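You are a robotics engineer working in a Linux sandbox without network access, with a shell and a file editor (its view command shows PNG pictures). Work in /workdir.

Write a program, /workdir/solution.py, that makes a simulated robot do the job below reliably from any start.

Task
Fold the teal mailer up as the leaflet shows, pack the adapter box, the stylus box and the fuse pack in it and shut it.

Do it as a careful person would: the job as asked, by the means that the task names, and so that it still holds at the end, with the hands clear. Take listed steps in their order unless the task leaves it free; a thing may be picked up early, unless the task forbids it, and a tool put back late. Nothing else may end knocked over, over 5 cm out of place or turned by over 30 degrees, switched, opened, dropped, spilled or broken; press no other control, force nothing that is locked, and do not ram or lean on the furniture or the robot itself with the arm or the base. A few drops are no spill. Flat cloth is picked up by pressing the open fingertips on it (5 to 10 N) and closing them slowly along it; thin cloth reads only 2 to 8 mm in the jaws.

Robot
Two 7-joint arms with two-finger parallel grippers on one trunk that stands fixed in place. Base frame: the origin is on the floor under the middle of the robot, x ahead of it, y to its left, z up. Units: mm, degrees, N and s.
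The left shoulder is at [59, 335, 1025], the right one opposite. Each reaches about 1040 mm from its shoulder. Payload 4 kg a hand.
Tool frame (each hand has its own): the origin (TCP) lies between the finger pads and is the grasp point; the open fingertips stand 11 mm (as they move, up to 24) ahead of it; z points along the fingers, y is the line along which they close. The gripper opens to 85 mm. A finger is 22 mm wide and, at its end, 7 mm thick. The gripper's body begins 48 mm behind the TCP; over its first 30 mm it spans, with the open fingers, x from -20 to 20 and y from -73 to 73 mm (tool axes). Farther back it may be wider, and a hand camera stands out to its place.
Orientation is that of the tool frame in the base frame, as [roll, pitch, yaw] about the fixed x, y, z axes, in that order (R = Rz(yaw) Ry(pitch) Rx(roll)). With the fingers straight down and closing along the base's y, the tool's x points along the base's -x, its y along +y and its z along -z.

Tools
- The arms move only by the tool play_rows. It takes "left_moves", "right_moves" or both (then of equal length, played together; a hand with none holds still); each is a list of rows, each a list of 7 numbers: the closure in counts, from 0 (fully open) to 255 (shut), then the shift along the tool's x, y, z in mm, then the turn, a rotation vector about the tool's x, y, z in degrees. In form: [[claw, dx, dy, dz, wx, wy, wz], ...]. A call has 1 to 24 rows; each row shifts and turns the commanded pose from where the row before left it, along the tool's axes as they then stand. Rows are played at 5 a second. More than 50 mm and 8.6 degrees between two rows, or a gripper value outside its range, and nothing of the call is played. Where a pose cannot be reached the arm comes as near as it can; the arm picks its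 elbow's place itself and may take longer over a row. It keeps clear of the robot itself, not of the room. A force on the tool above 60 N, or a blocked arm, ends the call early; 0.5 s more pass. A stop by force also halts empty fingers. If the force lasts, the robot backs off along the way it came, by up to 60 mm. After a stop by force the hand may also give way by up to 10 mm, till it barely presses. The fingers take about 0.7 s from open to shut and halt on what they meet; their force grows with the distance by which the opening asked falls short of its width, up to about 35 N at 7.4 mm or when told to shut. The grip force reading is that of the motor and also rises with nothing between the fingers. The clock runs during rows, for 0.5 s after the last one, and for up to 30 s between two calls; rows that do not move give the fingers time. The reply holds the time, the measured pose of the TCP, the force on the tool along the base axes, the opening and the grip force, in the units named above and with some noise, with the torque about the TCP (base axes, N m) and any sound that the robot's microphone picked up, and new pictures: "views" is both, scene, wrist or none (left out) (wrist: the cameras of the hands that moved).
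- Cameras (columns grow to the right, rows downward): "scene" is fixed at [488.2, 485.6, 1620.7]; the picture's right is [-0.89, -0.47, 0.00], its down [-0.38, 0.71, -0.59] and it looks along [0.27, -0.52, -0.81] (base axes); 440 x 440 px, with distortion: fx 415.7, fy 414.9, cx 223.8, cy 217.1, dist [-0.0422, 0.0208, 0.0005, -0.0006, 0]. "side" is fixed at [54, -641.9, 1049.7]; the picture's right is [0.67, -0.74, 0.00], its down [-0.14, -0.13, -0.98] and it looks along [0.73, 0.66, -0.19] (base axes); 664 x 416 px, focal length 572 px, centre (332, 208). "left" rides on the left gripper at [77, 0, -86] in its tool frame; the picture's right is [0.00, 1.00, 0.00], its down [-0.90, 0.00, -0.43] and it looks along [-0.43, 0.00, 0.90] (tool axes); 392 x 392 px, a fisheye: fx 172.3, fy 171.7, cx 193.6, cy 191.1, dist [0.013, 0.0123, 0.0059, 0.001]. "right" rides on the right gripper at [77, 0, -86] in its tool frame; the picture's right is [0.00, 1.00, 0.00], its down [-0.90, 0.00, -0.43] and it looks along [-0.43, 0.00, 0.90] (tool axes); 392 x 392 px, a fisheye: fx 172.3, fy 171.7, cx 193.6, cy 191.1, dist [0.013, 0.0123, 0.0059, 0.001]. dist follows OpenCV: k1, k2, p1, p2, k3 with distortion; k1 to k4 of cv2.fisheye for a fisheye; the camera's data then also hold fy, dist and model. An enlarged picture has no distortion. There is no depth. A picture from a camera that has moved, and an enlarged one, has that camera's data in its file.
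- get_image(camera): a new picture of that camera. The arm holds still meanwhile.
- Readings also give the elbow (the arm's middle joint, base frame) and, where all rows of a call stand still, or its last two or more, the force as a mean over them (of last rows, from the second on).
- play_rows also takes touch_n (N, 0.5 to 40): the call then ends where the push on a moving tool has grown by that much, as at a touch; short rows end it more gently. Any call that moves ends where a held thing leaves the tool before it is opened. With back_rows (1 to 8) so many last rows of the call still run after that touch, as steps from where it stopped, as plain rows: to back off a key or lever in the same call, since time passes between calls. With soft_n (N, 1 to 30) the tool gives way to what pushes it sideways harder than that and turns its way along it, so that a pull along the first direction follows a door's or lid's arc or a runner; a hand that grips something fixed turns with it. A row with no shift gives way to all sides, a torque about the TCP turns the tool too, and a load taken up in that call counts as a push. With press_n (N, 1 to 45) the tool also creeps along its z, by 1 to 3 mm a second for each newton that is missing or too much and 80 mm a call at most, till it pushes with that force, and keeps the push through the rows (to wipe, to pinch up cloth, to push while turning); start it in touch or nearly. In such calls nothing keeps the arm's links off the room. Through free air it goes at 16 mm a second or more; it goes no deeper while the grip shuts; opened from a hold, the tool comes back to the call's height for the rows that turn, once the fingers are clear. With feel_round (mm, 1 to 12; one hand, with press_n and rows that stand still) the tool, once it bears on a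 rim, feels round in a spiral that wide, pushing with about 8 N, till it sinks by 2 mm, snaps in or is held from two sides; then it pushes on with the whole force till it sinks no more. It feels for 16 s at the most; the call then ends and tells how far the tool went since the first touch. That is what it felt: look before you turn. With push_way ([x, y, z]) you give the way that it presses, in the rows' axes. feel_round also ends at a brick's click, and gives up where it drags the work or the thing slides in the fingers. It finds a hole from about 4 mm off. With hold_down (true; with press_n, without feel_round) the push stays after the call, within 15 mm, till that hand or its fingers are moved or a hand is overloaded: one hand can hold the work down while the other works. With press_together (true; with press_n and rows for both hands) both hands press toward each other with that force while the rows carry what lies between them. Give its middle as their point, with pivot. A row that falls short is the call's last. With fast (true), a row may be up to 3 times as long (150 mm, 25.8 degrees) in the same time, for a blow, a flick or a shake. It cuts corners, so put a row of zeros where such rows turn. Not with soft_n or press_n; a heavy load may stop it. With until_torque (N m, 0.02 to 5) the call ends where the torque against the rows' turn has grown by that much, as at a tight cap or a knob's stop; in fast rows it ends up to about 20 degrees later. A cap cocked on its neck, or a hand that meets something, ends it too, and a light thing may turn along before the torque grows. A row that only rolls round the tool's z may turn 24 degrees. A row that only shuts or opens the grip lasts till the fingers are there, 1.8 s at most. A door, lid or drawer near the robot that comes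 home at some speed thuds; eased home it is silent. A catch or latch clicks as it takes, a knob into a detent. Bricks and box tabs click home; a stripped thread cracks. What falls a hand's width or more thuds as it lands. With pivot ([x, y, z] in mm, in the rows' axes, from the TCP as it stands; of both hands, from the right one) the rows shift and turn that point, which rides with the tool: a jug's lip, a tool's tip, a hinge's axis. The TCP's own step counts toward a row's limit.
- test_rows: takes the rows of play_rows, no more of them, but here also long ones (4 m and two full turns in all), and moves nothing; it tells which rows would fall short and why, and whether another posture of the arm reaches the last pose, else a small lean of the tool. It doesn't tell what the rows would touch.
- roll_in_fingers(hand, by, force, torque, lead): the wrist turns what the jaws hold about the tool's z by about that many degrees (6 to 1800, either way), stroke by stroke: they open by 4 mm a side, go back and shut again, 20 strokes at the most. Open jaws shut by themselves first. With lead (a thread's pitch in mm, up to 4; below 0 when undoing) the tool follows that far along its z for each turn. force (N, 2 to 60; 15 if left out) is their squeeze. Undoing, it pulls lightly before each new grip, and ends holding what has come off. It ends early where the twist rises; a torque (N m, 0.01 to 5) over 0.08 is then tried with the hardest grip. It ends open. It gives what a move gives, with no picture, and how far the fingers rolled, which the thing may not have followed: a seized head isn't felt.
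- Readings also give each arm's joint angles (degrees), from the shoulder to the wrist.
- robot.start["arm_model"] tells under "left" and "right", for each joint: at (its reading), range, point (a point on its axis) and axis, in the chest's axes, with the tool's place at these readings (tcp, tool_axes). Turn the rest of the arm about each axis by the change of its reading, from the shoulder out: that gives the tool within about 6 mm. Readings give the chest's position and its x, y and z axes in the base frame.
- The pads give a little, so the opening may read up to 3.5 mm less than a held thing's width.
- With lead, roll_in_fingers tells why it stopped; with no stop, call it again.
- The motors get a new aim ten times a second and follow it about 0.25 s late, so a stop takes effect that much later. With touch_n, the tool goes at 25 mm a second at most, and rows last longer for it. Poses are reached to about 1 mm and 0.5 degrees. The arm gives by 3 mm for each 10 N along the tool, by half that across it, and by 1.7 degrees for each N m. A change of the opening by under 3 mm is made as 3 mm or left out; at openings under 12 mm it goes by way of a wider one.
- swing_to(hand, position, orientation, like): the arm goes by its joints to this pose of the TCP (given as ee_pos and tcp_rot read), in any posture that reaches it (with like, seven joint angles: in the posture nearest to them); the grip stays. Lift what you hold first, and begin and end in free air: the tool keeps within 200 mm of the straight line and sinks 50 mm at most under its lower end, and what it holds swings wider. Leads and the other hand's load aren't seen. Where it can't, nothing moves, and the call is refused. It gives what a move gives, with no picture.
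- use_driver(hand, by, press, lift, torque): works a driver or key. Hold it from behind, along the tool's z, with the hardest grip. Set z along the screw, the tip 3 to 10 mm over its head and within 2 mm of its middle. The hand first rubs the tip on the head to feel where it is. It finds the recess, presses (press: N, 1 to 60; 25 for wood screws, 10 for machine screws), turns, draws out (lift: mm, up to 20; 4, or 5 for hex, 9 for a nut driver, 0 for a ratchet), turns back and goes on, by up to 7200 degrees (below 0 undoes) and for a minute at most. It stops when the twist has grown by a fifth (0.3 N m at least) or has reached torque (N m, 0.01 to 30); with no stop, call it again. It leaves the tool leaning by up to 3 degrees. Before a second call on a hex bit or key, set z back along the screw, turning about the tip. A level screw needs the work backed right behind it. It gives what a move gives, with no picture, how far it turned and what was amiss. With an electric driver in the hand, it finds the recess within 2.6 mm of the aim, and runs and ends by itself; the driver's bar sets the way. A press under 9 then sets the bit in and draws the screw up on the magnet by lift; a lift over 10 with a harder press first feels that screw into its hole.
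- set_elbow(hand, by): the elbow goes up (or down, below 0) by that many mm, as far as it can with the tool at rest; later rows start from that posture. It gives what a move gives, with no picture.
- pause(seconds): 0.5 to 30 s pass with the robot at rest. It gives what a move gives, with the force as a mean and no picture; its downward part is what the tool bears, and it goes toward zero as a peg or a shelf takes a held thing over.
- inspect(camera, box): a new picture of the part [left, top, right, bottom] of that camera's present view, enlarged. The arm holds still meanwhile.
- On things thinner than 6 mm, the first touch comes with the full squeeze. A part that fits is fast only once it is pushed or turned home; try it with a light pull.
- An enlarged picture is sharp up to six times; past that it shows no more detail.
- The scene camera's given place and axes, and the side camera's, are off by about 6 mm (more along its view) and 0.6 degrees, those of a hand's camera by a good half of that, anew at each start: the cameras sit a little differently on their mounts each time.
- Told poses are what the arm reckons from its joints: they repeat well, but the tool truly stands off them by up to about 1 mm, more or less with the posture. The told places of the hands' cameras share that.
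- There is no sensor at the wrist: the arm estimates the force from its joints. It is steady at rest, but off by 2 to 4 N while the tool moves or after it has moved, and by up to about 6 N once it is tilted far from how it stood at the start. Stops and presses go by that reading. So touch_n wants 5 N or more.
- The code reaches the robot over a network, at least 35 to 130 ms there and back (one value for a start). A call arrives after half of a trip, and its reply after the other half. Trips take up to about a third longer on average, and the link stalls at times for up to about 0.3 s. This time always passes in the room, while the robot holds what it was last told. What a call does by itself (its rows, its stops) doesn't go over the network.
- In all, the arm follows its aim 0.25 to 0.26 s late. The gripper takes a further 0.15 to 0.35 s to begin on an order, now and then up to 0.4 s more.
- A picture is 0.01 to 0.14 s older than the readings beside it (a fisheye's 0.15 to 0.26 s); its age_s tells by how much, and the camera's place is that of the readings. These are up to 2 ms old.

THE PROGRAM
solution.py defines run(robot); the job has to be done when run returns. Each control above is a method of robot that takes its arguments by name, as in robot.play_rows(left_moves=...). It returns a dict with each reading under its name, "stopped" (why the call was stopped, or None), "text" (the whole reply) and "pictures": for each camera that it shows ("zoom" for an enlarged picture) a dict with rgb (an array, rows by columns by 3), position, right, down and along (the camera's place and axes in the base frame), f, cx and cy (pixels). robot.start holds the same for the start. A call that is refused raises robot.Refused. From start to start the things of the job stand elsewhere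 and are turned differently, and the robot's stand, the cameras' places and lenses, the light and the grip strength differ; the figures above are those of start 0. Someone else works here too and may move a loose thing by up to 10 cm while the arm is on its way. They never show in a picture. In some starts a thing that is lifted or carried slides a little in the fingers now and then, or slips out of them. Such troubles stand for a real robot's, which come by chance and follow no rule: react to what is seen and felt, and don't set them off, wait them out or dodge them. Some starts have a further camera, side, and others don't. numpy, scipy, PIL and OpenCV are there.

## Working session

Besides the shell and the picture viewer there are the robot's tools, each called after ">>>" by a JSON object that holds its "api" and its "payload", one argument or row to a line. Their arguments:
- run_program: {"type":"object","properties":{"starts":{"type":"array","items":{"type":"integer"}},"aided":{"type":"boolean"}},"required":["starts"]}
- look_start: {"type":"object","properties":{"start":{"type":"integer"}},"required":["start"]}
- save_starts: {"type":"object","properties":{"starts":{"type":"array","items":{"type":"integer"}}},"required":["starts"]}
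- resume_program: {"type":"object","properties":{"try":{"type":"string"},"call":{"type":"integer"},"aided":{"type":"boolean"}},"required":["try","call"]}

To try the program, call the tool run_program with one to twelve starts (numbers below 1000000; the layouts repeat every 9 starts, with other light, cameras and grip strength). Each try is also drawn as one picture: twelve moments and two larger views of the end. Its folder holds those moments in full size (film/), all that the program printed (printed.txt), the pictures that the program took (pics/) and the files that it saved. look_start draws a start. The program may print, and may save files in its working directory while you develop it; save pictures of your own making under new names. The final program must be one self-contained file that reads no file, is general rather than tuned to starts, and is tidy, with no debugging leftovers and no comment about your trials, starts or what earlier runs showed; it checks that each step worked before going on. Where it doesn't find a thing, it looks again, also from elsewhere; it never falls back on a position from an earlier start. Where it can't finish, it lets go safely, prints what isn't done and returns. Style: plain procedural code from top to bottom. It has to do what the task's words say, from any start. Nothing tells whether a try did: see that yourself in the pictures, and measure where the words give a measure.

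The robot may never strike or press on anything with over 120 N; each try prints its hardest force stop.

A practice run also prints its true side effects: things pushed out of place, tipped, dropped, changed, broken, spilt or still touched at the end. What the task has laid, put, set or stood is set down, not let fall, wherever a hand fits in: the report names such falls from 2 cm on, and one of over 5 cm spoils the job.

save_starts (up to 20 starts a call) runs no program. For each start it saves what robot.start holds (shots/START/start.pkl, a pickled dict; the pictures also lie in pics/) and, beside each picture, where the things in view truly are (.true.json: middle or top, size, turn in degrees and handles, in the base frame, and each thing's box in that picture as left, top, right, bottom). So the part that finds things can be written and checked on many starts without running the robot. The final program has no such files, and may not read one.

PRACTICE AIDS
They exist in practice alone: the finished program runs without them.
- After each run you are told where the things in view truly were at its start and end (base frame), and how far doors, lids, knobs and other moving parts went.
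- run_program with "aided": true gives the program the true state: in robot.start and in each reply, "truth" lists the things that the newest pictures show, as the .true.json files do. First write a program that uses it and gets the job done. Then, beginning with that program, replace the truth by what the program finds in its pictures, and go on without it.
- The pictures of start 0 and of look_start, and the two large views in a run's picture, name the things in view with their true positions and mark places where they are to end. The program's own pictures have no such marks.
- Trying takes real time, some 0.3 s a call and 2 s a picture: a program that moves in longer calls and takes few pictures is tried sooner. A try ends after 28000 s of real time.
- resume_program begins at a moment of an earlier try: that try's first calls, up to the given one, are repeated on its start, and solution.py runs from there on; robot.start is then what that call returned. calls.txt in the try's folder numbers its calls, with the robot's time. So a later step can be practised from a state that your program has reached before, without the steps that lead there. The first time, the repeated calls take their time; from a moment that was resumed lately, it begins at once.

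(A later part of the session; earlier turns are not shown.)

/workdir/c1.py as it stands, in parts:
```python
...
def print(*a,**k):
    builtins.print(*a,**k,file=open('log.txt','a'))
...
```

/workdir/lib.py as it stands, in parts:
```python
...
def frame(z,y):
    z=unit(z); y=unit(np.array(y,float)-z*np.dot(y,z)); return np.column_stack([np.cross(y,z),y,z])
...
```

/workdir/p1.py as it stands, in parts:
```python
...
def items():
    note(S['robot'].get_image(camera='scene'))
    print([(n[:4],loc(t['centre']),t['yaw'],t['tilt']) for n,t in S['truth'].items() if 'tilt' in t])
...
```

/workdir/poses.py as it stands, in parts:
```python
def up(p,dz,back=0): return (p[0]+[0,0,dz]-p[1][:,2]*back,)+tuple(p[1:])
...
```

```bash
cd /workdir; grep -h "\[in\]\|\[lift\]\|\[pinch\]\|\[roll\]\|\[off\]" runs/056_start*/log.txt runs/056_start*/printed.txt 2>/dev/null | cut -c1-150; python3 - <<'E'
import json
for i in range(9):
    T={}
    import glob
    for f in glob.glob(f'/workdir/shots/{i}/pics/*.true.json')+glob.glob(f'/workdir/shots/{i+9}/pics/*.true.json'):
        for t in json.load(open(f))['things']: T[t['name']]=t
    print(i,[(n[:12],t['centre'][:2],t['yaw']) for n,t in T.items() if 'tilt' in t])
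E
```

```text
#16 [in] 37s r 182,-94,15 e 1,-8,0 F -2,-8,1 w86 | 0.0 0.1 -0.0 | 0,0,2 y0 t0
#17 [lift] 40s r 181,-71,60 e 1,-2,1 F -1,-3,0 w85 | 54.0 0.1 -0.1 | 0,0,2 y0 t0
#21 [pinch] 47s r 178,-111,44 e 1,0,0 F 0,-1,0 w3 | 55.3 0.1 -0.1 | 1,0,2 y0 t0
#27 [roll] 58s r 101,-114,124 e 1,-2,0 F 1,-2,-2 w3 | 54.6 4.8 45.4 | -1,-1,2 y0 t1
#28 [off] 60s r 54,-215,143 e 0,1,0 F 0,2,-1 w35 | 30.9 4.8 32.5 | -1,-1,2 y0 t0
#91 [in] 254s l -26,183,13 e 1,6,1 F 1,8,3 w86 | 0.0 0.9 -0.0 86.5 84.3 90.4 89.5 | 0,1,1 y1 t0
#92 [lift] 258s l -26,147,69 e 1,2,0 F -1,2,2 w85 | -0.0 17.4 48.8 86.5 84.3 90.4 89.5 | 1,1,1 y1 t0
#117 [off] 319s r 10,-222,157 e 0,1,-1 F -3,0,0 w0 | -4.1 -1.4 85.0 | 1,0,1 y2 t0
#122 [in] 334s r -27,-182,12 e 0,-6,1 F -1,-7,3 w86 | -0.0 0.2 0.2 86.7 85.0 85.5 90.3 | 1,0,2 y2 t0
#123 [lift] 339s r -27,-146,70 e 0,-1,1 F 0,-1,2 w85 | 0.1 17.3 49.6 86.8 85.0 85.5 90.3 | 1,0,1 y2 t0
#16 [in] 37s r 182,-93,16 e 1,-8,0 F -5,-12,2 w86 | 0.0 0.1 -0.0 | 1,0,2 y0 t0
#17 [lift] 40s r 181,-71,60 e 0,-2,1 F -3,-4,1 w85 | 52.7 0.1 -0.0 | 1,0,2 y0 t0
#21 [pinch] 47s r 178,-111,44 e 0,0,1 F 0,-4,-1 w3 | 55.0 0.1 -0.0 | 1,0,2 y0 t0
#27 [roll] 58s r 100,-114,124 e 1,-3,0 F -3,-9,1 w3 | 54.6 4.8 45.2 | -2,-1,2 y-1 t0
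#28 [off] 61s r 53,-215,143 e 0,-1,0 F -5,-6,-1 w35 | 29.3 4.8 32.4 | -2,-1,2 y0 t0
#91 [in] 258s l -26,182,12 e 1,6,1 F 1,8,2 w86 | 0.4 0.9 0.0 86.5 85.7 88.4 87.7 | 1,1,1 y1 t0
#92 [lift] 262s l -27,146,70 e 0,1,0 F 1,1,1 w85 | 0.0 24.4 42.6 86.5 85.7 88.3 87.6 | 1,1,1 y1 t0
#119 [off] 326s r 10,-223,158 e 0,0,0 F -5,-4,2 w0 | -4.0 -1.4 88.4 | 1,0,2 y1 t0
#124 [in] 340s r -26,-182,13 e 1,-6,1 F -2,-9,4 w86 | 0.0 0.3 0.3 91.1 88.5 85.1 87.6 | 1,0,2 y1 t0
#125 [lift] 345s r -26,-146,70 e 1,-1,1 F -1,-5,4 w85 | -0.0 19.6 46.5 91.1 88.5 85.1 87.6 | 1,0,2 y1 t0
#183 [pinch] 503s r 56,-80,206 e 1,1,0 F -5,-7,1 w3 | 0.9 -0.4 89.4 -3.9 | 1,-1,1 y1 t0
#230 [off] 636s l -51,15,146 e 0,0,0 F -1,-2,0 w69 | 56.2 -5.5 88.3 88.9 89.3 | 8,2,1 y1 t0
#16 [in] 39s r 182,-93,16 e 1,-8,0 F -4,-9,3 w86 | 0.0 0.1 -0.1 | 0,-1,2 y-3 t0
#17 [lift] 42s r 182,-71,60 e 1,-2,1 F -2,-1,3 w85 | 54.3 0.1 -0.1 | 0,-1,2 y-3 t0
#21 [pinch] 48s r 178,-112,44 e 0,-1,0 F -1,-2,0 w3 | 54.9 0.1 -0.1 | 0,-1,2 y-3 t0
#27 [roll] 60s r 102,-114,125 e 2,-2,0 F 0,-3,2 w3 | 54.2 5.6 44.4 | -2,-1,3 y-4 t1
#28 [off] 63s r 54,-215,143 e 0,0,0 F 0,0,0 w35 | 27.7 5.6 32.3 | -1,-1,2 y-4 t0
#91 [in] 259s l -27,182,12 e 0,6,1 F 0,6,2 w85 | 0.1 1.0 0.0 87.2 85.4 87.6 88.3 | 1,0,1 y-2 t0
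#92 [lift] 264s l -27,147,70 e 0,2,1 F 0,3,3 w85 | -0.0 32.4 32.3 87.2 85.4 87.6 88.3 | 1,0,1 y-2 t0
#118 [off] 329s r 10,-223,159 e 0,0,0 F -1,-1,-1 w0 | -3.6 -1.3 88.4 | 0,0,2 y-2 t0
#123 [in] 344s r -26,-182,13 e 1,-6,1 F -3,-8,5 w86 | 0.0 -0.1 -0.1 90.9 88.5 86.5 89.5 | 0,-1,2 y-2 t0
#124 [lift] 348s r -26,-147,71 e 1,-2,1 F -1,-2,2 w85 | -0.0 15.6 48.8 90.9 88.5 86.5 89.5 | 0,0,2 y-2 t0
#179 [pinch] 504s r 55,-80,206 e 0,0,0 F -1,-1,-1 w3 | 1.0 0.0 88.9 -3.5 | 1,-1,1 y-2 t0
0 [('teal mailer', [615.0, 56.0], -99.0), ('adapter box', [742.0, 316.0], -94.0), ('stylus box', [842.0, 252.0], -107.0), ('fuse pack', [822.0, -365.0], -115.0)]
1 [('teal mailer', [596.0, 66.0], -79.0), ('adapter box', [706.0, 310.0], -87.0), ('stylus box', [863.0, 269.0], -74.0), ('fuse pack', [708.0, -250.0], -112.0)]
2 [('teal mailer', [615.0, -17.0], -82.0), ('adapter box', [689.0, 248.0], -95.0), ('stylus box', [759.0, 260.0], -81.0), ('fuse pack', [781.0, -316.0], -134.0)]
3 [('teal mailer', [598.0, -29.0], -90.0), ('adapter box', [707.0, 247.0], -89.0), ('stylus box', [813.0, 240.0], -95.0), ('fuse pack', [864.0, -249.0], -78.0)]
4 [('teal mailer', [612.0, 42.0], -80.0), ('adapter box', [686.0, 264.0], -105.0), ('stylus box', [774.0, 272.0], -94.0), ('fuse pack', [736.0, -339.0], -124.0)]
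5 [('teal mailer', [609.0, -61.0], -79.0), ('adapter box', [716.0, 197.0], -96.0), ('stylus box', [803.0, 189.0], -121.0), ('fuse pack', [849.0, -390.0], -77.0)]
6 [('teal mailer', [624.0, -121.0], -68.0), ('adapter box', [566.0, 211.0], -101.0), ('stylus box', [668.0, 165.0], -78.0), ('fuse pack', [823.0, -344.0], -138.0)]
7 [('teal mailer', [630.0, -44.0], -88.0), ('adapter box', [669.0, 254.0], -105.0), ('stylus box', [751.0, 260.0], -95.0), ('fuse pack', [748.0, -342.0], -63.0)]
8 [('teal mailer', [611.0, -17.0], -99.0), ('adapter box', [748.0, 164.0], -97.0), ('stylus box', [700.0, 262.0], -64.0), ('fuse pack', [761.0, -296.0], -92.0)]
```

```bash
mkdir -p /workdir/f && cd /workdir/f && cat > a_core.py <<'E'
"""Fold the teal mailer, pack the adapter box, the stylus box and the fuse pack in it and shut it.

Lengths are in mm and angles in degrees.  A side is +1 (left) or -1 (right).  The mailer's frame has its origin on the
table under the middle of the bottom, with u from the front wall to the back wall, v to the left and z up.
A pose is (TCP position, tool axes, opening) in the base frame.

One hand holds the mailer down while the other folds.  Card springs back, so every fold is taken well past square and
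kept there for a moment.  After each step a model of the hinged card is fitted to the hand cameras' pictures, and a
step that has not worked is done again.
"""
import re
from types import SimpleNamespace

import cv2
import numpy as np
from scipy.optimize import least_squares
from scipy.spatial.transform import Rotation

U, V, UP = np.eye(3)
SIDES = (1, -1)
HAND = {1: 'left', -1: 'right'}
FREE = 285                  # height of the TCP over the table at which a hand is clear of the raised lid
TRIES = 4
ITEMS = {'adapter box': (72, 46), 'stylus box': (60, 44), 'fuse pack': (56, 40)}     # length and width
ITEM_HEIGHT = 16

S = SimpleNamespace()       # what the program knows: filled in by begin() and survey()


class Blocked(Exception):
    """A move was stopped, or cannot be made."""


class Unfinished(Exception):
    """A step did not work, however often it was tried."""


# ---------------------------------------------------------------- geometry

def unit(vector):
    return np.asarray(vector, float) / np.linalg.norm(vector)


def cos_sin(angle):
    return np.cos(np.radians(angle)), np.sin(np.radians(angle))


def turn(axis, angle):
    """Rotation matrix about a unit axis."""
    c, sn = cos_sin(angle)
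    cross = np.array([[0, -axis[2], axis[1]], [axis[2], 0, -axis[0]], [-axis[1], axis[0], 0]])
    return np.eye(3) + sn * cross + (1 - c) * cross @ cross


def wrap(angle, period=360):
    return (angle + period / 2) % period - period / 2


def ramp(value, low, high):
    """0 up to low, 1 from high on."""
    return np.clip((value - low) / (high - low), 0, 1)


def to_base(points):
    return S.origin + np.asarray(points, float) @ turn(UP, S.yaw).T


def to_mailer(points):
    return (np.asarray(points, float) - S.origin) @ turn(UP, S.yaw)


def tip_ahead(gap):
    """How far the fingertips stand ahead of the TCP at this opening."""
    return 11 + (np.sqrt(57.15 ** 2 - (gap / 2 - 4.9) ** 2) - 43) * 0.957


def aim(azimuth, lean):
    """Tool z and x for fingers that lean from straight down toward an azimuth, with the camera on the upper side."""
    level = np.array([*cos_sin(azimuth), 0])
    c, sn = cos_sin(lean)
    return level * sn - UP * c, level * c + UP * sn


def tool_pose(tip, z, x, gap, finger=None, corner=None, opening=None):
    """Pose from the place of the fingertips, all given in the mailer's frame.

    `tip` lies midway between the tips, or on the pad of the finger toward `finger`, and on the pads' corner toward
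    `corner` if that is given.  `opening` is what the gripper is asked for where that differs from the gap it will have.
    """
    z = unit(z)
    x = unit(x - z * (x @ z))
    y = np.cross(z, x)
    point = np.asarray(tip, float) - z * tip_ahead(gap)
    if finger is not None:
        point = point - y * np.sign(y @ finger) * gap / 2
    if corner is not None:
        point = point - x * np.sign(x @ corner) * 11
    return to_base(point), turn(UP, S.yaw) @ np.column_stack([x, y, z]), gap if opening is None else opening


def shifted(pose, up=0, back=0, left=0, opening=None):
    """The pose raised, drawn back along the fingers and moved along v."""
    position, axes, asked = pose
    position = position + up * UP - back * axes[:, 2] + left * turn(UP, S.yaw) @ V
    return position, axes, asked if opening is None else opening


def turn_between(first, second):
    """Rotation vector from one pose to another, in the first one's axes."""
    return Rotation.from_matrix(first[1].T @ second[1]).as_rotvec()


def steps_between(first, second, mm, deg):
    angle = np.degrees(np.linalg.norm(turn_between(first, second)))
    return max(1, int(np.ceil(max(np.linalg.norm(second[0] - first[0]) / mm, angle / deg) - 1e-6)))


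def between(first, second, share):
    axes = first[1] @ Rotation.from_rotvec(turn_between(first, second) * share).as_matrix()
    return first[0] + (second[0] - first[0]) * share, axes, second[2]


# ---------------------------------------------------------------- the arms

def begin(robot):
    vars(S).clear()
    S.robot, S.reading, S.heard = robot, dict(robot.start), []
    S.aim = {s: measured(s, S.reading[HAND[s] + '_grip_width']) for s in SIDES}
    S.watching, S.hold, S.carried, S.packed = set(), None, None, []


def call(control, **arguments):
    reply = getattr(S.robot, control)(**arguments)
    S.reading.update(reply)
    if 'heard' in reply:
        S.heard.append(reply['heard'])
    return reply


def measured(s, opening=None):
    axes = Rotation.from_euler('xyz', S.reading[HAND[s] + '_tcp_rot'], degrees=True).as_matrix()
    return np.array(S.reading[HAND[s] + '_ee_pos'], float), axes, S.aim[s][2] if opening is None else opening


def force(s):
    return np.array(S.reading[HAND[s] + '_ft_force'], float)


def gap_of(s):
    return S.reading[HAND[s] + '_grip_width']


def kinematics(s, joints):
    """TCP position, tool axes, and a point on each joint's axis with its direction."""
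    model = S.robot.start['arm_model'][HAND[s]]
    rotation, shift = np.eye(3), np.array(S.robot.start['chest position'], float)
    points, axes = [], []
    for point, axis, zero, angle in zip(np.array(model['point']), np.array(model['axis']), model['at'], joints):
        points.append(rotation @ point + shift)
        axes.append(rotation @ axis)
        step = turn(unit(axis), angle - zero)
        shift = shift + rotation @ (point - step @ point)
        rotation = rotation @ step
    return rotation @ model['tcp'] + shift, rotation @ np.array(model['tool_axes']).T, np.array(points), np.array(axes)


def follow(s, joints, pose, rounds, elbow=None):
    """Least joint motion toward a pose, with the third joint at `elbow` if given.  Also gives the error left."""
    joints = np.array(joints, float)
    for _ in range(rounds):
        position, tool, points, axes = kinematics(s, joints)
        error = np.r_[(pose[0] - position) / 300, Rotation.from_matrix(pose[1] @ tool.T).as_rotvec()]
        jacobian = np.vstack([np.cross(axes, position - points).T / 300, axes.T])
        if elbow is not None:
            jacobian = np.vstack([jacobian, 0.3 * np.eye(7)[2]])
            error = np.r_[error, 0.3 * np.radians(elbow - joints[2])]
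        step = jacobian.T @ np.linalg.solve(jacobian @ jacobian.T + 1e-4 * np.eye(len(error)), error)
        joints += np.degrees(step * min(1, 0.5 / (np.abs(step).max() + 1e-9)))
    return joints, np.linalg.norm(error[:6])


def postures(s, way):
    """Postures at the first pose of a way as (room left to the joints along it, joint angles), the best first."""
    model = S.robot.start['arm_model'][HAND[s]]
    low, high = np.array(model['range']).T
    wrist = way[0][0] - 300 * way[0][1][:, 2] - model['point'][1]
    heading = -s * np.degrees(np.arctan2(wrist[1], wrist[0]))
    path = []
    for first, second in zip(way, way[1:]):
        count = steps_between(first, second, 60, 12)
        path += [between(first, second, (k + 1) / count) for k in range(count)]
    found = []
    for elbow in (-35, -65, -10, 20):
        solved, error = follow(s, [heading - 15, 45, elbow, 85, 0, 50, 0], way[0], 25, elbow)
        for start in (wrap(solved), wrap(solved + [0, 0, 0, 0, 180, -2 * solved[5], 180])) if error < 0.01 else ():
            joints, room = start, min((start - low).min(), (high - start).min())
            for pose in path:
                if room > -10:
                    joints = follow(s, joints, pose, 2)[0]
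                    room = min(room, (joints - low).min(), (high - joints).min())
            found.append((min(room, 25) - 0.05 * abs(elbow + 35) - 2 * (start[5] < 0), room, start))
    return [(room, joints) for _, room, joints in sorted(found, key=lambda entry: -entry[0])]


def split(goals, mm, deg):
    """Cut a list of {side: pose} into steps of at most mm and deg, from where the hands are aimed now."""
    legs, at = [], S.aim
    for goal in goals:
        count = max(steps_between(at[s], goal[s], mm, deg) for s in goal)
        legs += [{s: between(at[s], goal[s], (k + 1) / count) for s in goal} for k in range(count)]
        at = goal
    return legs


def row(first, second):
    claw = np.clip(255 - 3 * second[2], 0, 255)
    return np.r_[claw, (second[0] - first[0]) @ first[1], np.degrees(turn_between(first, second))].tolist()


def play(goals, mm=45, deg=8, **options):
    """Move through a list of {side: pose}.  With touch_n, tells whether the move ended at a touch."""
    legs = split(goals, mm, deg)
    sides = list(legs[0])
    S.watching -= set(sides)
    while legs:
        batch = [S.aim] + legs[:24]
        moves = {HAND[s] + '_moves': [row(a[s], b[s]) for a, b in zip(batch, batch[1:])] for s in sides}
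        reply = call('play_rows', **moves, **options)
        trouble = reply['stopped'] or next((key for key in reply if 'out of reach' in key), None)
        if not trouble:
            S.aim.update(batch[-1])
            legs = legs[24:]
            continue
        number = re.search(r'row (\d+)', trouble)
        done = int(number[1]) - 1 if number else len(batch) - 2
        S.aim.update({s: measured(s, legs[done][s][2]) for s in sides})
        if 'held thing left' in trouble and not S.carried:      # also told when fingers come off the card
            legs = split(legs[done:], 48, 8.4)
        elif 'touch_n' in options and reply['stopped'] and 'held thing left' not in trouble:
            return True
        else:
            raise Blocked(trouble)
    return False


def move(s, way, **options):
    return play([{s: pose} for pose in way], **options)


def dwell(seconds):
    call('pause', seconds=seconds)


def swing(s, way):
    """Swing to the first pose of a way, in the posture that suits the rest of it best."""
    S.watching.discard(s)
    position, axes, _ = way[0]
    orientation = Rotation.from_matrix(axes).as_euler('xyz', degrees=True)
    for room, joints in postures(s, way):
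        if room < -3:
            continue
        try:
            reply = call('swing_to', hand=HAND[s], position=position.tolist(), orientation=orientation.tolist(),
                         like=joints.tolist())
        except S.robot.Refused:
            continue
        if reply['stopped']:
            S.aim[s] = measured(s)
            raise Blocked(reply['stopped'])
        S.aim[s] = position, axes, S.aim[s][2]
        return
    raise Blocked(f'the {HAND[s]} arm finds no way to {position.round()}')


def overhead(s, pose):
    """A pose in free air over the given one, drawn toward the shoulder where the arm's reach asks for it."""
    position = np.r_[pose[0][:2], max(pose[0][2], S.origin[2] + FREE)]
    shoulder = np.add(S.robot.start['chest position'], S.robot.start['arm_model'][HAND[s]]['point'][1])
    while np.linalg.norm(position - 309 * pose[1][:, 2] - shoulder) > 690 and position[0] > 450:
        position[0] -= 10
    return position, pose[1], pose[2]


def round_trip(s, way):
    return [overhead(s, way[0]), *way, overhead(s, way[-1])]


def rise(s):
    if S.aim[s][0][2] < S.origin[2] + FREE - 5:
        top = overhead(s, S.aim[s])
        move(s, [shifted(S.aim[s], up=min(60, top[0][2] - S.aim[s][0][2])), top])


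def enter(s, way):
    """Bring a hand over the start of a way, ready to follow it."""
    rise(s)
    swing(s, round_trip(s, way))


def watch_pose(s):
    z, x = aim(-90 * s, 30)
    return tool_pose([-10, 185 * s, FREE - 5], z, x, 85)


def watch(s):
    """Bring a hand to the place beside and over the mailer from which its camera looks on."""
    if s not in S.watching:
        rise(s)
        swing(s, [watch_pose(s)])
        if S.aim[s][2] < 85:
            move(s, [watch_pose(s)])
        S.watching.add(s)


def back_off(s):
    """Get a stopped hand free: loosen its grip and draw it back along its fingers."""
    pose = measured(s, min(85, gap_of(s) + 14) if gap_of(s) > 1.5 else 0)
    if pose[0][2] < S.origin[2] + FREE - 20:
        move(s, [shifted(pose, back=3)] * 4 + [shifted(pose, back=80)])


E
cat > c_steps.py <<'E'
# ---------------------------------------------------------------- holding the mailer, and repeating a step

HOLDS = {   # u, v toward the hand's own side, z, azimuth, lean, camera on the upper side, opening, force
    'lid': (165, 40, 2, -55, 40, 1, 85, 35),
    'side panel': (0, 146, 2, -90, 45, 1, 74, 45),
    'bottom, wide': (4, 35, 2, 0, 28, 1, 60, 40),
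    'bottom': (4, 22, 2, 0, 28, 1, 45, 40),
    'bottom, narrow': (4, 42, 2, 0, 26, 1, 0, 40),
    'front rim': (-63, 55, 63, 0, 10, -1, 40, 20),
    'side rim': (-12, 110, 60.5, -90, 18, -1, 50, 30),
}


def hold_way(s, place):
    u, v, height, azimuth, lean, upper, gap, _ = HOLDS[place]
    z, x = aim(azimuth * s, lean)
    tip, behind = np.array([u, v * s, height]), -unit([z[0], z[1], 0])
    return [tool_pose(tip + 12 * behind * (up > 50) + up * UP, z, upper * x, gap, corner=-UP) for up in (98, 28, 7, 0)]


def hold(s, place):
    """Press the mailer down with the fingertips, and keep pressing."""
    if S.hold == (s, place):
        return
    release()
    for _ in range(TRIES):
        way = hold_way(s, place)
        enter(s, way)
        move(s, way[:1])
        look()
        if np.linalg.norm(hold_way(s, place)[0][0] - way[0][0]) < 10:
            break
    way = hold_way(s, place)
    move(s, way[:3])
    move(s, way[3:], mm=3)
    S.hold = s, place
    move(s, way[3:] * 5, press_n=HOLDS[place][-1], push_way=(-UP @ way[3][1]).tolist(), hold_down=True)
    look()


def release():
    if S.hold:
        s, S.hold = S.hold[0], None
        move(s, [shifted(S.aim[s], up=50)])
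        S.aim[s] = measured(s)
        watch(s)


def free_hands():
    return [s for s in SIDES if not (S.hold and S.hold[0] == s)]


def recover():
    """After a stop: put down what is carried, get both hands off the work and look on."""
    if S.carried:
        put_down()
    for s in free_hands():
        if s not in S.watching:
            back_off(s)
            watch(s)
    release()


def repeat(what, done, act, hinges=()):
    """Do a step until it is seen to be done.  `hinges` are those that it may turn."""
    for _ in range(TRIES):
        if done():
            return
        try:
            act()
            for s in free_hands():
                watch(s)
        except Blocked as trouble:
            print(f'Stopped while trying to {what}: {trouble}')
            recover()
        look(hinges)
    if not done():
        raise Unfinished(what)


def part(s, name):
    return f'{HAND[s]} {name}'


def fold(name, least, act, also=()):
    """Fold a part until it stays at `least` degrees or more."""
    repeat(f'fold the {name}', lambda: S.angle[name] >= least, act, (name, *also))


# ---------------------------------------------------------------- laying the blank at the table's edge

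def on_table(point):
    """A point's distance from the table's front edge, and its place along that edge."""
    return (np.asarray(point) - S.edge) @ turn(UP, S.edge_yaw)[:, :2]


def lies_square():
    """Whether the blank lies along the edge with its front wall overhanging, and the table's height has been felt."""
    return S.felt and 64 < on_table(S.origin)[0] < 102 and abs(S.yaw - S.edge_yaw) < 5


def square_way():
    """Where two fingertips start and end to push the side panels' edges: +1 or -1 for the edges, starts, end."""
    skew = S.yaw - S.edge_yaw
    c, sn = cos_sin(skew)
    depth, drift = on_table(S.origin)[0], 96 * abs(sn) + 4       # turning it also shifts it by `drift`
    rear = 1 if depth - drift > 68 else -1
    goal = min(96, depth - drift) if rear > 0 else max(106, depth + drift)
    end = goal + rear * 55.4
    middle, along = on_table(to_base([48.4 * rear, 0, 0]))
    starts = {}
    for s in SIDES:
        clear = middle - 182 * s * sn / c + rear * (16 + 11 * abs(sn / c))
        starts[s] = np.array([rear * max(rear * clear, rear * end + 6), along + 182 * s])
    return rear, starts, end


def table_point(depth, along):
    return np.r_[(S.edge + turn(UP, S.edge_yaw) @ [depth, along, 0])[:2], S.origin[2]]


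def push_square():
    release()
    make_room(lambda: [(table_point(*start), (60, 50), S.edge_yaw) for start in square_way()[1].values()])
    rear, starts, end = square_way()

    def finger(s, depth, height):
        z, x = aim(S.edge_yaw - S.yaw - 90 * s, 10)
        return tool_pose(to_mailer(table_point(depth, starts[s][1])) + height * UP, z, -x, 0,
                         corner=-UP)

    def both(depth, height):
        return {s: shifted(finger(s, depth(s), height), left=-11 * s) for s in SIDES}

    for s in SIDES:
        enter(s, [finger(s, starts[s][0], 10), finger(s, end, 0)])
    at_start = lambda s: starts[s][0]
    play([both(at_start, 60), both(at_start, 9)])
    if rear > 0:
        feel_table(both(at_start, -5))
    play([both(at_start, 0.4)] * 2, mm=3)
    far = rear * max(rear * starts[s][0] for s in SIDES)
    play([both(lambda s: rear * min(rear * depth, rear * starts[s][0]), 0.4)
          for depth in np.linspace(far, end, int(abs(far - end) / 7) + 2)[1:]])
    play([both(lambda s: end + 4 * rear, height) for height in (5, 60)])


def feel_table(poses):
    """Press both hands' shut fingertips a little on the table and take its height from where they stop."""
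    play([poses] * 3, mm=3)
    tips = [position + axes[:, 2] * tip_ahead(0) - axes[:, 0] * np.sign(axes[2, 0]) * 11
            for position, axes, _ in map(measured, SIDES)]
    heights = [tip[2] for tip in tips]
    if min(force(s)[2] for s in SIDES) > 4 and np.ptp(heights) < 2.2:
        S.felt = True
        set_table_height(np.mean(heights))


def work_zones(s):
    """The parts of the table that the fingers come down on while folding, when hand s starts."""
    return [(to_base([0, 0, 0]), (124, 564), S.yaw), (to_base([178, 140 * s, 0]), (56, 76), S.yaw)]


# ---------------------------------------------------------------- folding

def lift_edge(s, pad, radius, top, depth, sink):
    """Lift a flat panel's free edge by friction: an open finger presses on the card's cut edge and follows its arc.

    pad(d, height) is the pose with the pad d mm past the edge.
    """
    move(s, [pad(-14, 60), pad(-9, 20), pad(-7, 6)])
    move(s, [pad(-5.5, -sink)] * 2, mm=3)
    for _ in range(4):
        move(s, [pad(depth, -sink)], mm=3)
        lag = -s * (to_mailer(S.aim[s][0]) - to_mailer(measured(s)[0]))[1]
        if lag > 4.3:
            break
        depth += max(2, 2 * (5 - lag))

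    def on_arc(angle, push, up=0):
        c, sn = cos_sin(angle)
        return pad(depth - (1 - push) * lag + radius * (1 - c) - 1.5 * sn, radius * sn - sink + up)

    angles = [angle for angle in (3, 6, 10, 14, 19, 25, 32, 40, 48, 56) if angle < top - 3] + [top] * 9
    move(s, [on_arc(angle, np.interp(angle, [25, 48, 60], [1, 0.6, 0.4])) for angle in angles])
    move(s, [on_arc(top, -1.5, 5), on_arc(top, -4, 5)])


def wing_pad(s, v, height, tilt=3, gap=85, opening=None):
    z, x = aim(0, 15)
    tilted = turn(U, -tilt * s)
    return tool_pose([173, s * v, height], tilted @ z, tilted @ x, gap, s * V, -UP, opening)


def on_wing(s, angle, radius, gap, opening=None):
    c, sn = cos_sin(angle)
    return wing_pad(s, 81.5 + radius * c + 1.5 * sn, 1.5 + radius * sn - 1.5 * c, 35, gap, opening)


def about_back_hinge(pose, angles):
    hinge, axis = to_base([51.5, 0, 1.5]), turn(UP, S.yaw) @ -V
    return [(hinge + turn(axis, angle) @ (pose[0] - hinge), turn(axis, angle) @ pose[1], pose[2]) for angle in angles]


def lift_lid(s):
    """Pinch a wing and swing the lid up by it, so that the lid stays high enough for a finger to pass under."""
    hold(-s, 'lid')
    pinch = on_wing(s, 55, 25, 3, opening=0)
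    enter(s, [wing_pad(s, 165, 60), wing_pad(s, 130, 0), *about_back_hinge(pinch, (0, 30, 60, 90, 45))])
    if S.angle[part(s, 'lid wing')] < 17:
        lift_edge(s, lambda depth, height: wing_pad(s, 135 - depth, height), 53.5, 54, depth=7, sink=0.3)
    move(s, [wing_pad(s, v, height, 35, 50) for v, height in ((146, 50), (144, 7), (132, 7))])
    move(s, [on_wing(s, 33, 42, 50), on_wing(s, 45, 33, 50), on_wing(s, 55, 25, 50)], mm=6)
    move(s, [on_wing(s, 55, 25, 30)] * 2 + [on_wing(s, 55, 25, 12)] * 2 + [pinch] * 4)
    if gap_of(s) < 1.2:
        move(s, [shifted(pinch, opening=35)] * 3 + [shifted(pinch, back=60, opening=35)])
        return
    S.angle[part(s, 'lid wing')] = 55
    release()
    look()
    hold(-s, 'side panel')
    move(s, about_back_hinge(pinch, [*range(6, 91, 6), *range(82, 43, -8)]))
    loose = shifted(S.aim[s], opening=35)
    move(s, [loose] * 3 + [shifted(loose, back=60), shifted(loose, back=60, left=70 * s)])


def side_stick(s, u, v, height, heading, dip):
    """Shut fingers that point in from the side."""
    c, sn = cos_sin(heading)
    level, down = cos_sin(dip)
    return tool_pose([u, s * v, height], [sn * level, -s * c * level, -down], np.array([c, s * sn, 0]), 0, corner=-U)


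def on_back_wall(s, angle):
    c, sn = cos_sin(angle)
    over = ramp(angle, 90, 120)
    height = 1.5 + 47 * sn - 2.5 * c + 4 * ramp(angle, 90, 140)
    return side_stick(s, 51.5 + 47 * c + 2.5 * sn, 55 - 35 * over, height, -10, 28 + 22 * over)


def fold_back_wall(s):
    hold(-s, 'side panel')
    at = lambda *places: [side_stick(s, *place) for place in places]
    under = at((150, 215, 110, 20, 27), (172, 170, 46, 20, 27), (172, 65, 42, 20, 27))
    upright = at((115, 62, 42, 8, 26), (80, 55, 43, -5, 26), (60, 55, 44, -10, 28))
    over = [on_back_wall(s, angle) for angle in (*range(90, 139, 6), 147, 156, 163, 168)]
    away = [on_back_wall(s, angle) for angle in range(158, 87, -10)]
    away += at((80, 55, 44, -10, 28), (95, 170, 70, -10, 28), (95, 220, 120, -10, 28))
    enter(s, under + upright + over + away)
    move(s, under)
    move(s, upright, mm=10)
    move(s, over)
    dwell(6)
    move(s, away)


def front_stick(s, u, height, lean=45):
    return tool_pose([u, -45 * s, height], aim(-15 * s, lean)[0], s * V, 0)


def on_front_wall(s, angle):
    c, sn = cos_sin(angle)
    return front_stick(s, -51.5 - 47 * c - 7.5 * sn, 1.5 + 47 * sn - 7.5 * c, 45 - 12 * ramp(angle, 90, 130))


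def fold_front_wall(s):
    """Shut fingers come up from below the table's edge, under the overhanging wall."""
    repeat('lay the blank at the table edge', lies_square, push_square)
    hold(-s, 'side panel')
    under = [front_stick(s, u, height) for u, height in ((-150, 30), (-145, -14), (-106, -26))]
    over = [front_stick(s, -106, height) for height in (-18, -10, -2, 4, 8)]
    over += [on_front_wall(s, angle) for angle in (*range(26, 139, 8), 147, 155, 160, 165)]
    away = [on_front_wall(s, angle) for angle in range(158, 79, -11)] + [front_stick(s, -100, 80)]
    enter(s, under + over + away)
    move(s, under)
    move(s, over)
    dwell(6)
    move(s, away)


EAR_WAYS = {    # tip of the inner finger: outward of the ear's hinge, inward of the wall, opening
    1: ((70, -30, 32), (32, -30, 32), (32, -5, 32), (27, 12, 32), (14, 25, 32), (0, 28, 32), (-14, 24, 32),
        (-23, 21, 32), (-24, 12, 22)),
    -1: ((70, -26, 34), (38, -26, 34), (38, -5, 34), (33, 10, 34), (22, 23, 34), (8, 29, 34), (-4, 29, 34),
         (-14, 25, 30), (-18, 15, 19), (-19, 8, 10)),
}


def at_ear(s, end, wall, outward, inward, gap):
    heading, dip, height = (18, 23, 28 + 12 * ramp(outward, 10, 70)) if end > 0 else (0, 58, 22)
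    c, sn = cos_sin(wall)
    along, inside = np.array([end * c, 0, sn]), np.array([-end * sn, 0, c])
    (ahead, aside), (level, down) = cos_sin(heading), cos_sin(dip)
    tip = [end * 51.5, s * (90 + outward), 1.5] + inside * inward + along * height
    return tool_pose(tip, (-s * V * ahead - inside * aside) * level - along * down, along if end > 0 else s * V, gap,
                     finger=inside)


def fold_ear(s, end, place):
    """One finger sweeps the ear round while the other backs its wall; `end` is +1 at the back, -1 at the front."""
    hold(-s, place)
    way = [at_ear(s, end, 85 if k < 3 else 89, *tip) for k, tip in enumerate(EAR_WAYS[end])]
    come = [shifted(way[0], up=60, back=40), *way[:2]]
    away = way[7:4:-1] + [shifted(way[5], up=10, back=60), shifted(way[5], up=50, back=70, left=50 * s)]
    enter(s, come + way[2:] + away)
    move(s, come)
    move(s, way[2:] + way[-1:] * (14 if end > 0 else 2), mm=10)
    move(s, away, mm=20)


def side_pad(s, v, height, tilt, gap, u, lean, finger=-1):
    """Fingers that close across a side wall, placed by the inner (-1) or the outer (+1) pad."""
    z, x = aim(0, lean)
    tilted = turn(U, -s * tilt)
    return tool_pose([u, s * v, height], tilted @ z, tilted @ x, gap, finger * s * V, -UP if lean else None)


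def side_end_height(s):
    return place_panel(part(s, 'inner wall'), np.array([[0, 224 * s, 1.5]]), S.angle)[0, 2]


def lift_side(s, place):
    hold(-s, place)
    pad = lambda depth, height: side_pad(s, 224 - depth, height, 3, 85, -27, 0, finger=1)
    enter(s, [pad(-14, 60), pad(0, 0), pad(40, 60)])
    lift_edge(s, pad, 64, 64, depth=6, sink=1.5)


def roll_side(s, place):
    """Raise the side wall, roll its inner half over the ears and press it down until its tabs click into the slots."""
    hold(-s, place)
    at = lambda *places: [side_pad(s, *place) for place in places]
    twice = lambda poses: [pose for pose in poses for _ in range(2)]
    arc = lambda angle, radius, *rest: (93.5 + radius * cos_sin(angle)[0], 1.5 + radius * cos_sin(angle)[1], *rest)
    if S.angle[part(s, 'outer wall')] < 35:
        come = at((245, 60, 35, 0, 0, 0), (243, 7, 35, 0, 0, 0), (212, 7, 35, 0, 0, 0))
        upright = at(arc(8, 116, 35, 0, 0, 0), arc(15, 114, 35, 0, 0, 4), arc(25, 112, 35, 0, 0, 8),
                     arc(35, 110, 35, 0, 0, 12), arc(50, 108, 32, 20, 0, 16), arc(65, 108, 28, 40, 0, 22),
                     arc(80, 106, 25, 58, 0, 28), arc(95, 103, 25, 58, 2, 32))
        flat = at((68, 94, 25, 56, 4, 35), (58, 82, 25, 50, 6, 35), (56, 70, 25, 45, 8, 35))
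    else:
        come = at((95, 135, 25, 85, 2, 35), (85, 100, 25, 85, 2, 35))
        upright = at((70, 84, 25, 85, 4, 35))
        flat = at((62, 80, 25, 66, 6, 35), (58, 76, 25, 52, 6, 35), (56, 70, 25, 45, 8, 35))
    down = at((57, 56, 21, 42, 10, 35), (59, 42, 16, 38, 12, 35), (63, 31, 11, 33, 14, 35))
    across = at((70, 28, 7, 26, 15, 35), (77, 28, 3, 19, 16, 35))
    shut = at((81, 29, 1, 19, 16, 35), (85, 32, 0, 11, 16, 35), (85, 32, 0, 11, 16, 35))
    home = at((87, 18, -2, 11, 18, 35), *[(88.5, height, -3, 11, 20, 35) for height in (4, -4, -8, -12, -16)])
    enter(s, come + upright + flat + down + across + shut + home + [shifted(home[1], back=70)])
    S.heard.clear()
    move(s, come)
    move(s, upright, mm=15)
    move(s, twice(flat), mm=10)
    move(s, twice(down), mm=8)
    move(s, twice(across), mm=5)
    move(s, twice(shut), mm=4)
    move(s, home[:2], mm=4)
    for pose in home[2:]:
        move(s, [pose], mm=3)
        if force(s)[2] > (36 if clicked() else 45):
            break
    rest = measured(s)
    move(s, [rest] + [shifted(rest, opening=28)] * 3 + [shifted(rest, back=70, opening=28)])


def clicked():
    return any('click' in sound for sound in S.heard)


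def fold_side(s, place):
    hinges = [part(s, name) for name in ('outer wall', 'wall top', 'inner wall')]
    latched = lambda: S.angle[hinges[0]] > 82 and sum(S.angle[hinge] for hinge in hinges) > 258
    repeat(f'lift the {HAND[s]} side panel', lambda: latched() or side_end_height(s) > 17,
           lambda: lift_side(s, place), hinges)
    repeat(f'lock the {HAND[s]} side wall', latched, lambda: roll_side(s, place), hinges)


def wing_stick(s, u, v, height=122):
    level, down = cos_sin(20)
    return tool_pose([u, s * v, height], [0, -s * level, -down], UP, 0)


def flatten_wing(s):
    """Press the pinched wing back flat, out of the side wall's way."""
    hold(-s, 'front rim')
    outside = wing_stick(s, 10, 200, 150)
    enter(s, [outside, wing_stick(s, 66, 112), outside])
    move(s, [outside, wing_stick(s, 15, 112)])
    move(s, [wing_stick(s, 66, 112)] * 6, mm=8)
    move(s, [wing_stick(s, 25, 112), outside])


def fold_box():
    repeat('lay the blank at the table edge', lies_square, push_square)
    s = S.first = -1 if S.origin[1] >= 0 else 1
    wing = part(s, 'lid wing')
    make_room(lambda: work_zones(s))
    repeat('lift the lid', lambda: S.angle['back wall'] + S.angle['lid'] / 2 > 27, lambda: lift_lid(s),
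           ('back wall', 'lid', wing))
    fold('back wall', 82, lambda: fold_back_wall(s), ('lid', wing))
    fold('front wall', 82, lambda: fold_front_wall(s))
    for side, place in ((s, 'bottom, wide'), (-s, 'bottom')):
        fold(part(side, 'back ear'), 80, lambda: fold_ear(side, 1, place), ('back wall',))
        fold(part(side, 'front ear'), 80, lambda: fold_ear(side, -1, place), ('front wall',))
    fold_side(-s, 'bottom, narrow')
    repeat(f'flatten the {wing}', lambda: S.angle[wing] < 12, lambda: flatten_wing(s), (wing,))
    fold_side(s, 'front rim')
    release()


# ---------------------------------------------------------------- packing

SLOTS = {'adapter box': 1, 'stylus box': -1, 'fuse pack': 0}       # side of the box that each one goes to


def overlap(first, second):
    """Whether two rectangles (centre, size, yaw) on the table overlap."""
    shapes = [(tuple(map(float, centre[:2])), tuple(map(float, size)), float(yaw)) for centre, size, yaw in (first, second)]
    return cv2.rotatedRectangleIntersection(*shapes)[0] != cv2.INTERSECT_NONE


def outline_of(name):
    centre, yaw = S.item[name]
    return centre, ITEMS[name], yaw


def others(name):
    return [outline_of(other) for other in S.item if other != name]


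def side_of(name):
    return 1 if to_mailer(S.item[name][0])[1] > 0 else -1


def item_pose(centre, azimuth, lean, height, width, opening):
    """Fingers over a point, the camera toward `azimuth` (base frame) and the tips leaning away from the camera."""
    z, x = aim(azimuth - S.yaw + 180, lean)
    tip = np.r_[to_mailer(centre)[:2], height + 11 * abs(cos_sin(lean)[1])]
    return tool_pose(tip, z, -x, width, opening=opening)


def fingers_fit(name, azimuth, width):
    """Whether the opened fingers clear the neighbours when they come down on both sides of an item."""
    zone = S.item[name][0], (30, width + 46), azimuth
    return not any(overlap(zone, other) for other in others(name))


def pick_up(s, name, azimuth, lean, width, depth):
    """Look closely at an item from above, take it and lift it.  Tells whether it is in the fingers."""
    centre, yaw = S.item[name]
    move(s, [item_pose(centre, azimuth, lean, 90, width, 85)])
    if not look_at_item(s, name):
        return False
    moved, turned = S.item[name][0] - centre, wrap(S.item[name][1] - yaw, 180)
    if np.linalg.norm(moved) > 15 or abs(turned) > 15:
        return False
    at = lambda height, opening: item_pose(centre + moved, azimuth + turned, lean, height, width, opening)
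    opening = min(85, width + 15)
    move(s, [at(60, opening), at(24, opening)])
    if move(s, [at(depth, opening)], mm=5, touch_n=12):
        move(s, [at(60, opening)])
        return False
    move(s, [at(depth, width - 8)] * 3)
    if not width - 5 < gap_of(s) < width + 2:
        move(s, [at(depth, opening)] * 3 + [at(60, opening)])
        return False
    S.carried = s, name
    move(s, [at(depth + 24, width - 8)], mm=12)
    return True


def set_down(s, pose, opening):
    """Lower what the hand carries until it stands, at most to the given pose, and open the fingers."""
    move(s, [pose], mm=4, touch_n=8)
    S.carried = None
    move(s, [shifted(S.aim[s], opening=opening)] * 3)


def put_down():
    """After a stop with an item in hand: lower it onto what is below, unless it has already slipped out."""
    s, name = S.carried
    if S.reading[HAND[s] + '_gripper_force'] > 10 and gap_of(s) > ITEMS[name][1] - 5:
        set_down(s, shifted(S.aim[s], up=S.origin[2] + 10 - S.aim[s][0][2]), gap_of(s) + 8)
    S.carried = None


def relocate(name, spot, yaw, via=()):
    """Take an item in whichever grip suits the arm and stand it at `spot`, its long side along `yaw`."""
    s = side_of(name)
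    centre, now = S.item[name]
    change = wrap(yaw - now, 180)
    choices = []
    for quarter in range(4):
        azimuth, width = now + 90 * quarter, ITEMS[name][1 - quarter % 2]
        for lean in (7, -15, -25):
            inward = cos_sin(azimuth - S.yaw)[1] * s < -0.6          # the camera would sweep the raised lid
            if fingers_fit(name, azimuth, width) and not (inward and via):
                at = lambda point, turned, height: item_pose(point, azimuth + turned, lean, height, width, width - 8)
                carry = [at(point, change * (k + 1) / (len(via) + 1), 27) for k, point in enumerate((*via, spot))]
                way = [at(centre, 0, 90), at(centre, 0, 3), *carry, at(spot, change, 1)]
                room = max([room for room, _ in postures(s, round_trip(s, way))], default=-90)
                choices.append((min(room, 20) - 0.1 * abs(lean) - 0.1 * width, azimuth, lean, width, way))
    if not choices:
        raise Blocked(f'no room for the fingers beside the {name}')
    _, azimuth, lean, width, way = max(choices, key=lambda choice: choice[0])
    enter(s, way)
    if pick_up(s, name, azimuth, lean, width, 3):
        move(s, way[2:-1] + [shifted(way[-1], up=12)])
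        set_down(s, way[-1], min(85, width + 14))
        S.item[name] = spot, yaw
        move(s, [shifted(S.aim[s], up=85)])


def make_room(zones):
    """Move every item that lies in one of the rectangles zones() to the nearest bare place outside them."""
    for name in ITEMS:
        def clear_of(shape):
            return not any(overlap(shape, zone) for zone in zones())

        def clear_away():
            centre, yaw = S.item[name]
            blank = to_base([78, 0, 0]), (400, 290), S.yaw
            steps = sorted(((u, v) for u in range(-120, 181, 15) for v in range(-120, 121, 15)), key=np.linalg.norm)
            picture = take_picture(side_of(name))
            for step in steps:
                spot = centre + [*step, 0]
                around = spot, np.add(ITEMS[name], (24, 56)), S.yaw + 90
                taken = zones() + work_zones(1) + work_zones(-1) + others(name) + [blank]
                if not any(overlap(around, shape) for shape in taken) and is_bare(picture, around, outline_of(name)):
                    return relocate(name, spot, S.yaw + 90)
            raise Blocked(f'no bare place for the {name}')

        repeat(f'move the {name} out of the way', lambda: clear_of(outline_of(name)),
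               lambda: (release(), clear_away(), find_item(name)))


def in_box(u, v, height, width, opening):
    return item_pose(to_base([u, v, 0]), S.yaw + 180, 7, height, width, opening)


def packing_way(name):
    """Azimuth of the grip, and the poses that take an item round the lid to the box's side with the camera turning
    from outward, by way of ahead, to the robot."""
    s, (centre, yaw), width = side_of(name), S.item[name], ITEMS[name][1]
    azimuth = wrap(yaw - 70 * s, 180) + 70 * s
    u, v, _ = to_mailer(centre)
    at = lambda u, v, azimuth, height: item_pose(to_base([u, v * s, 0]), azimuth, 7, height, width, width - 8)
    return azimuth, [item_pose(centre, azimuth, 7, 90, width, 85), item_pose(centre, azimuth, 7, 3, width, width),
                     at(u, max(250, s * v), azimuth, 30), at(-10, 250, S.yaw, 30), at(-10, 250, S.yaw - 90 * s, 30),
                     at(-10, 170, S.yaw - 160 * s, 88), in_box(3, 24 * SLOTS[name], 88, width, width - 8),
                     in_box(3, 24 * SLOTS[name], 5, width, width - 8)]


def easy_to_pack(name):
    s = side_of(name)
    azimuth, way = packing_way(name)
    rooms = [room for room, _ in postures(s, round_trip(s, way))]
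    return fingers_fit(name, azimuth, ITEMS[name][1]) and max(rooms, default=-90) > 8


def fetch(name):
    """Bring an item that the hand cannot take upright to where a side panel has lain."""
    s = side_of(name)
    u, v, _ = to_mailer(S.item[name][0])
    relocate(name, to_base([-5, 215 * s, 0]), S.yaw + 90, via=[to_base([u, s * max(240, s * v), 0])])


def put_in(name):
    s, slot, width = side_of(name), SLOTS[name], ITEMS[name][1]
    azimuth, way = packing_way(name)
    depth = 2.5 if slot else 6.5            # the middle one is taken higher, so that the fingers pass its neighbours
    enter(s, way)
    if not pick_up(s, name, azimuth, 7, width, depth):
        return
    move(s, way[2:-2])
    look()
    move(s, [in_box(3, 24 * slot, height, width, width - 8) for height in (88, 30)])
    set_down(s, in_box(3, 24 * slot, depth + (2 if slot else 6), width, width - 8), width + 6)
    S.item[name] = to_base([3, (55 if slot else 0) * slot, 3]), S.yaw
    move(s, [in_box(3, 22 * slot, 32, width, width + 6)])
    if slot:                                # shut fingers slide it to the side wall, where the open hand has no room
        beside = slot * (7.5 - width / 2)
        move(s, [in_box(3, beside, 30, 0, 0)] * 5 + [in_box(3, beside, 7, 0, 0)], mm=10)
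        move(s, [in_box(3, v * slot, height, 0, 0) for v, height in ((19, 7), (14, 8), (10, 30))], mm=8)
    move(s, [shifted(S.aim[s], up=70)])


def is_packed(name):
    u, v, height = to_mailer(S.item[name][0])
    return abs(u) < 40 and abs(v) < 75 and height < 25


def pack(name):
    def step():
        if easy_to_pack(name):
            put_in(name)
        else:
            fetch(name)
        for s in SIDES:
            watch(s)

    for _ in range(2 * TRIES):
        if is_packed(name):
            S.packed.append(name)
            return
        try:
            step()
        except Blocked as trouble:
            print(f'Stopped while packing the {name}: {trouble}')
            recover()
        look()
        find_item(name)
    raise Unfinished(f'pack the {name}')


# ---------------------------------------------------------------- shutting the lid

def at_tuck(s, angle, gap, v=56, u=51, opening=None):
    c, sn = cos_sin(angle)
    along = np.array([-sn, 0, c])
    return tool_pose([u, s * v, 164] + 38 * along, -s * V - 0.15 * along, along, gap, opening=opening)


def fold_tuck(s):
    """Pinch the tuck flap from the side and roll it over."""
    hold(-s, 'front rim')
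    now = max(0, S.angle['tuck flap'])
    hinge = place_panel('lid', np.array([[214, 0, 1.5]]), S.angle)[0, 0]
    come = [at_tuck(s, now, 40, 170, hinge), at_tuck(s, now, 40, u=hinge)]
    over = [at_tuck(s, angle, 3, opening=0) for angle in (*np.arange(now, 121, 8), 124)]
    away = [at_tuck(s, angle, 3, opening=0) for angle in range(116, 70, -8)]
    away += [at_tuck(s, 74, 26)] * 3 + [at_tuck(s, 74, 26, 180)]
    enter(s, come + over + away)
    move(s, come + [at_tuck(s, now, 3, u=hinge, opening=0)] * 4)
    move(s, over)
    dwell(3)
    move(s, away)


def on_raised_wing(s, angle):
    c, sn = cos_sin(angle)
    return wing_stick(s, 53 - 42 * sn + 12 * c, 85.3 + 42 * c + 1.5 * sn)


def fold_wing(s):
    hold(-s, 'front rim')
    come = [wing_stick(s, 85, 200, 150), wing_stick(s, 85, 125)]
    over = [on_raised_wing(s, angle) for angle in (*range(0, 153, 8), 156, 158)]
    away = [on_raised_wing(s, angle) for angle in range(148, 80, -12)] + [wing_stick(s, 10, 200, 150)]
    enter(s, come + over + away)
    move(s, come + over)
    dwell(5)
    move(s, away)


def on_lid(angle, radius, off=1.5):
    """A point `off` over the lid's middle plane, `radius` from its hinge, when it is `angle` from upright."""
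    c, sn = cos_sin(angle)
    return np.array([51.5 - radius * sn + off * c, 0, 64.5 + radius * c + off * sn])


def at_lid(s, angle, radius, lean, gap=85, off=1.5):
    return tool_pose(on_lid(angle, radius, off) + 15 * s * V, aim(0, lean)[0], s * V, gap, finger=U)


def lid_clamp(s, angle, tuck):
    """One fingertip on the lid and the other on the tuck flap, which it bends to `tuck`."""
    c, sn = cos_sin(angle + tuck)
    span = on_lid(angle, 66) - on_lid(angle, 99.5, 0) - [-30 * sn + 1.5 * c, 0, 30 * c + 1.5 * sn]
    return at_lid(s, angle, 66, np.degrees(np.arctan2(span[2], span[0])), np.linalg.norm(span))


def press_lid(s):
    """Tip the lid with one finger, draw the tuck flap in with the other so that it passes inside the front wall, and
    press the lid home."""
    hold(-s, 'side rim')
    start = np.clip(S.angle['lid'] - 6, 0, 46)
    tipped = lambda angle, **options: at_lid(s, angle, 84 - angle * 18 / 52, -10 * ramp(angle, 24, 52), **options)
    come = [shifted(tipped(start, off=15), back=65), tipped(start, off=14)]
    tip = [tipped(angle) for angle in (*np.arange(start, 49, 8), 52)]
    clamp = [tipped(52, gap=60)] * 3 + [lid_clamp(s, 52, tuck) for tuck in (72, 82, 92, 102, 110, 117) for _ in range(2)]
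    lower = [lid_clamp(s, angle, tuck) for angle, tuck in ((55, 117), (58, 117), (61, 116), (64, 114), (68, 110))]
    loosen = [at_lid(s, 68, 66, lean, gap) for lean, gap in ((20, 48), (16, 56), (12, 64), (10, 70))]
    home = [at_lid(s, angle, 70, lean, 70) for angle, lean in ((74, 0), (80, -6), (86, -8))]
    enter(s, come + tip + clamp + lower + loosen + home)
    move(s, come)
    rest = force(s)
    for first in range(0, len(tip), 3):
        move(s, tip[first:first + 3])
        if np.linalg.norm(force(s) - rest) > 12:
            move(s, [shifted(S.aim[s], back=60)])
            raise Blocked('a wing has caught on a side wall')
    move(s, clamp)
    move(s, lower)
    move(s, loosen + home)
    move(s, [at_lid(s, angle, 70, -8, 70) for angle in (90, 92)], mm=2.5)
    dwell(3)
    move(s, [at_lid(s, 90, 70, -8, 70, off=60)])


def shut_box():
    s = S.first
    fold('tuck flap', 60, lambda: fold_tuck(s), ('lid',))
    for side in (s, -s):
        fold(part(side, 'lid wing'), 84, lambda: fold_wing(side), ('lid',))
    repeat('shut the lid', lambda: S.angle['lid'] > 85 and S.angle['tuck flap'] > 82, lambda: press_lid(-s),
           ('lid', 'tuck flap'))
    release()


# ---------------------------------------------------------------- the job

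def run(robot):
    begin(robot)
    try:
        survey()
        fold_box()
        for name in ITEMS:
            pack(name)
        shut_box()
        print('The mailer is folded, packed and shut.')
    except (Unfinished, Blocked) as trouble:
        print('Not done:', trouble)
        recover()
E
```

```text
(no output)
```

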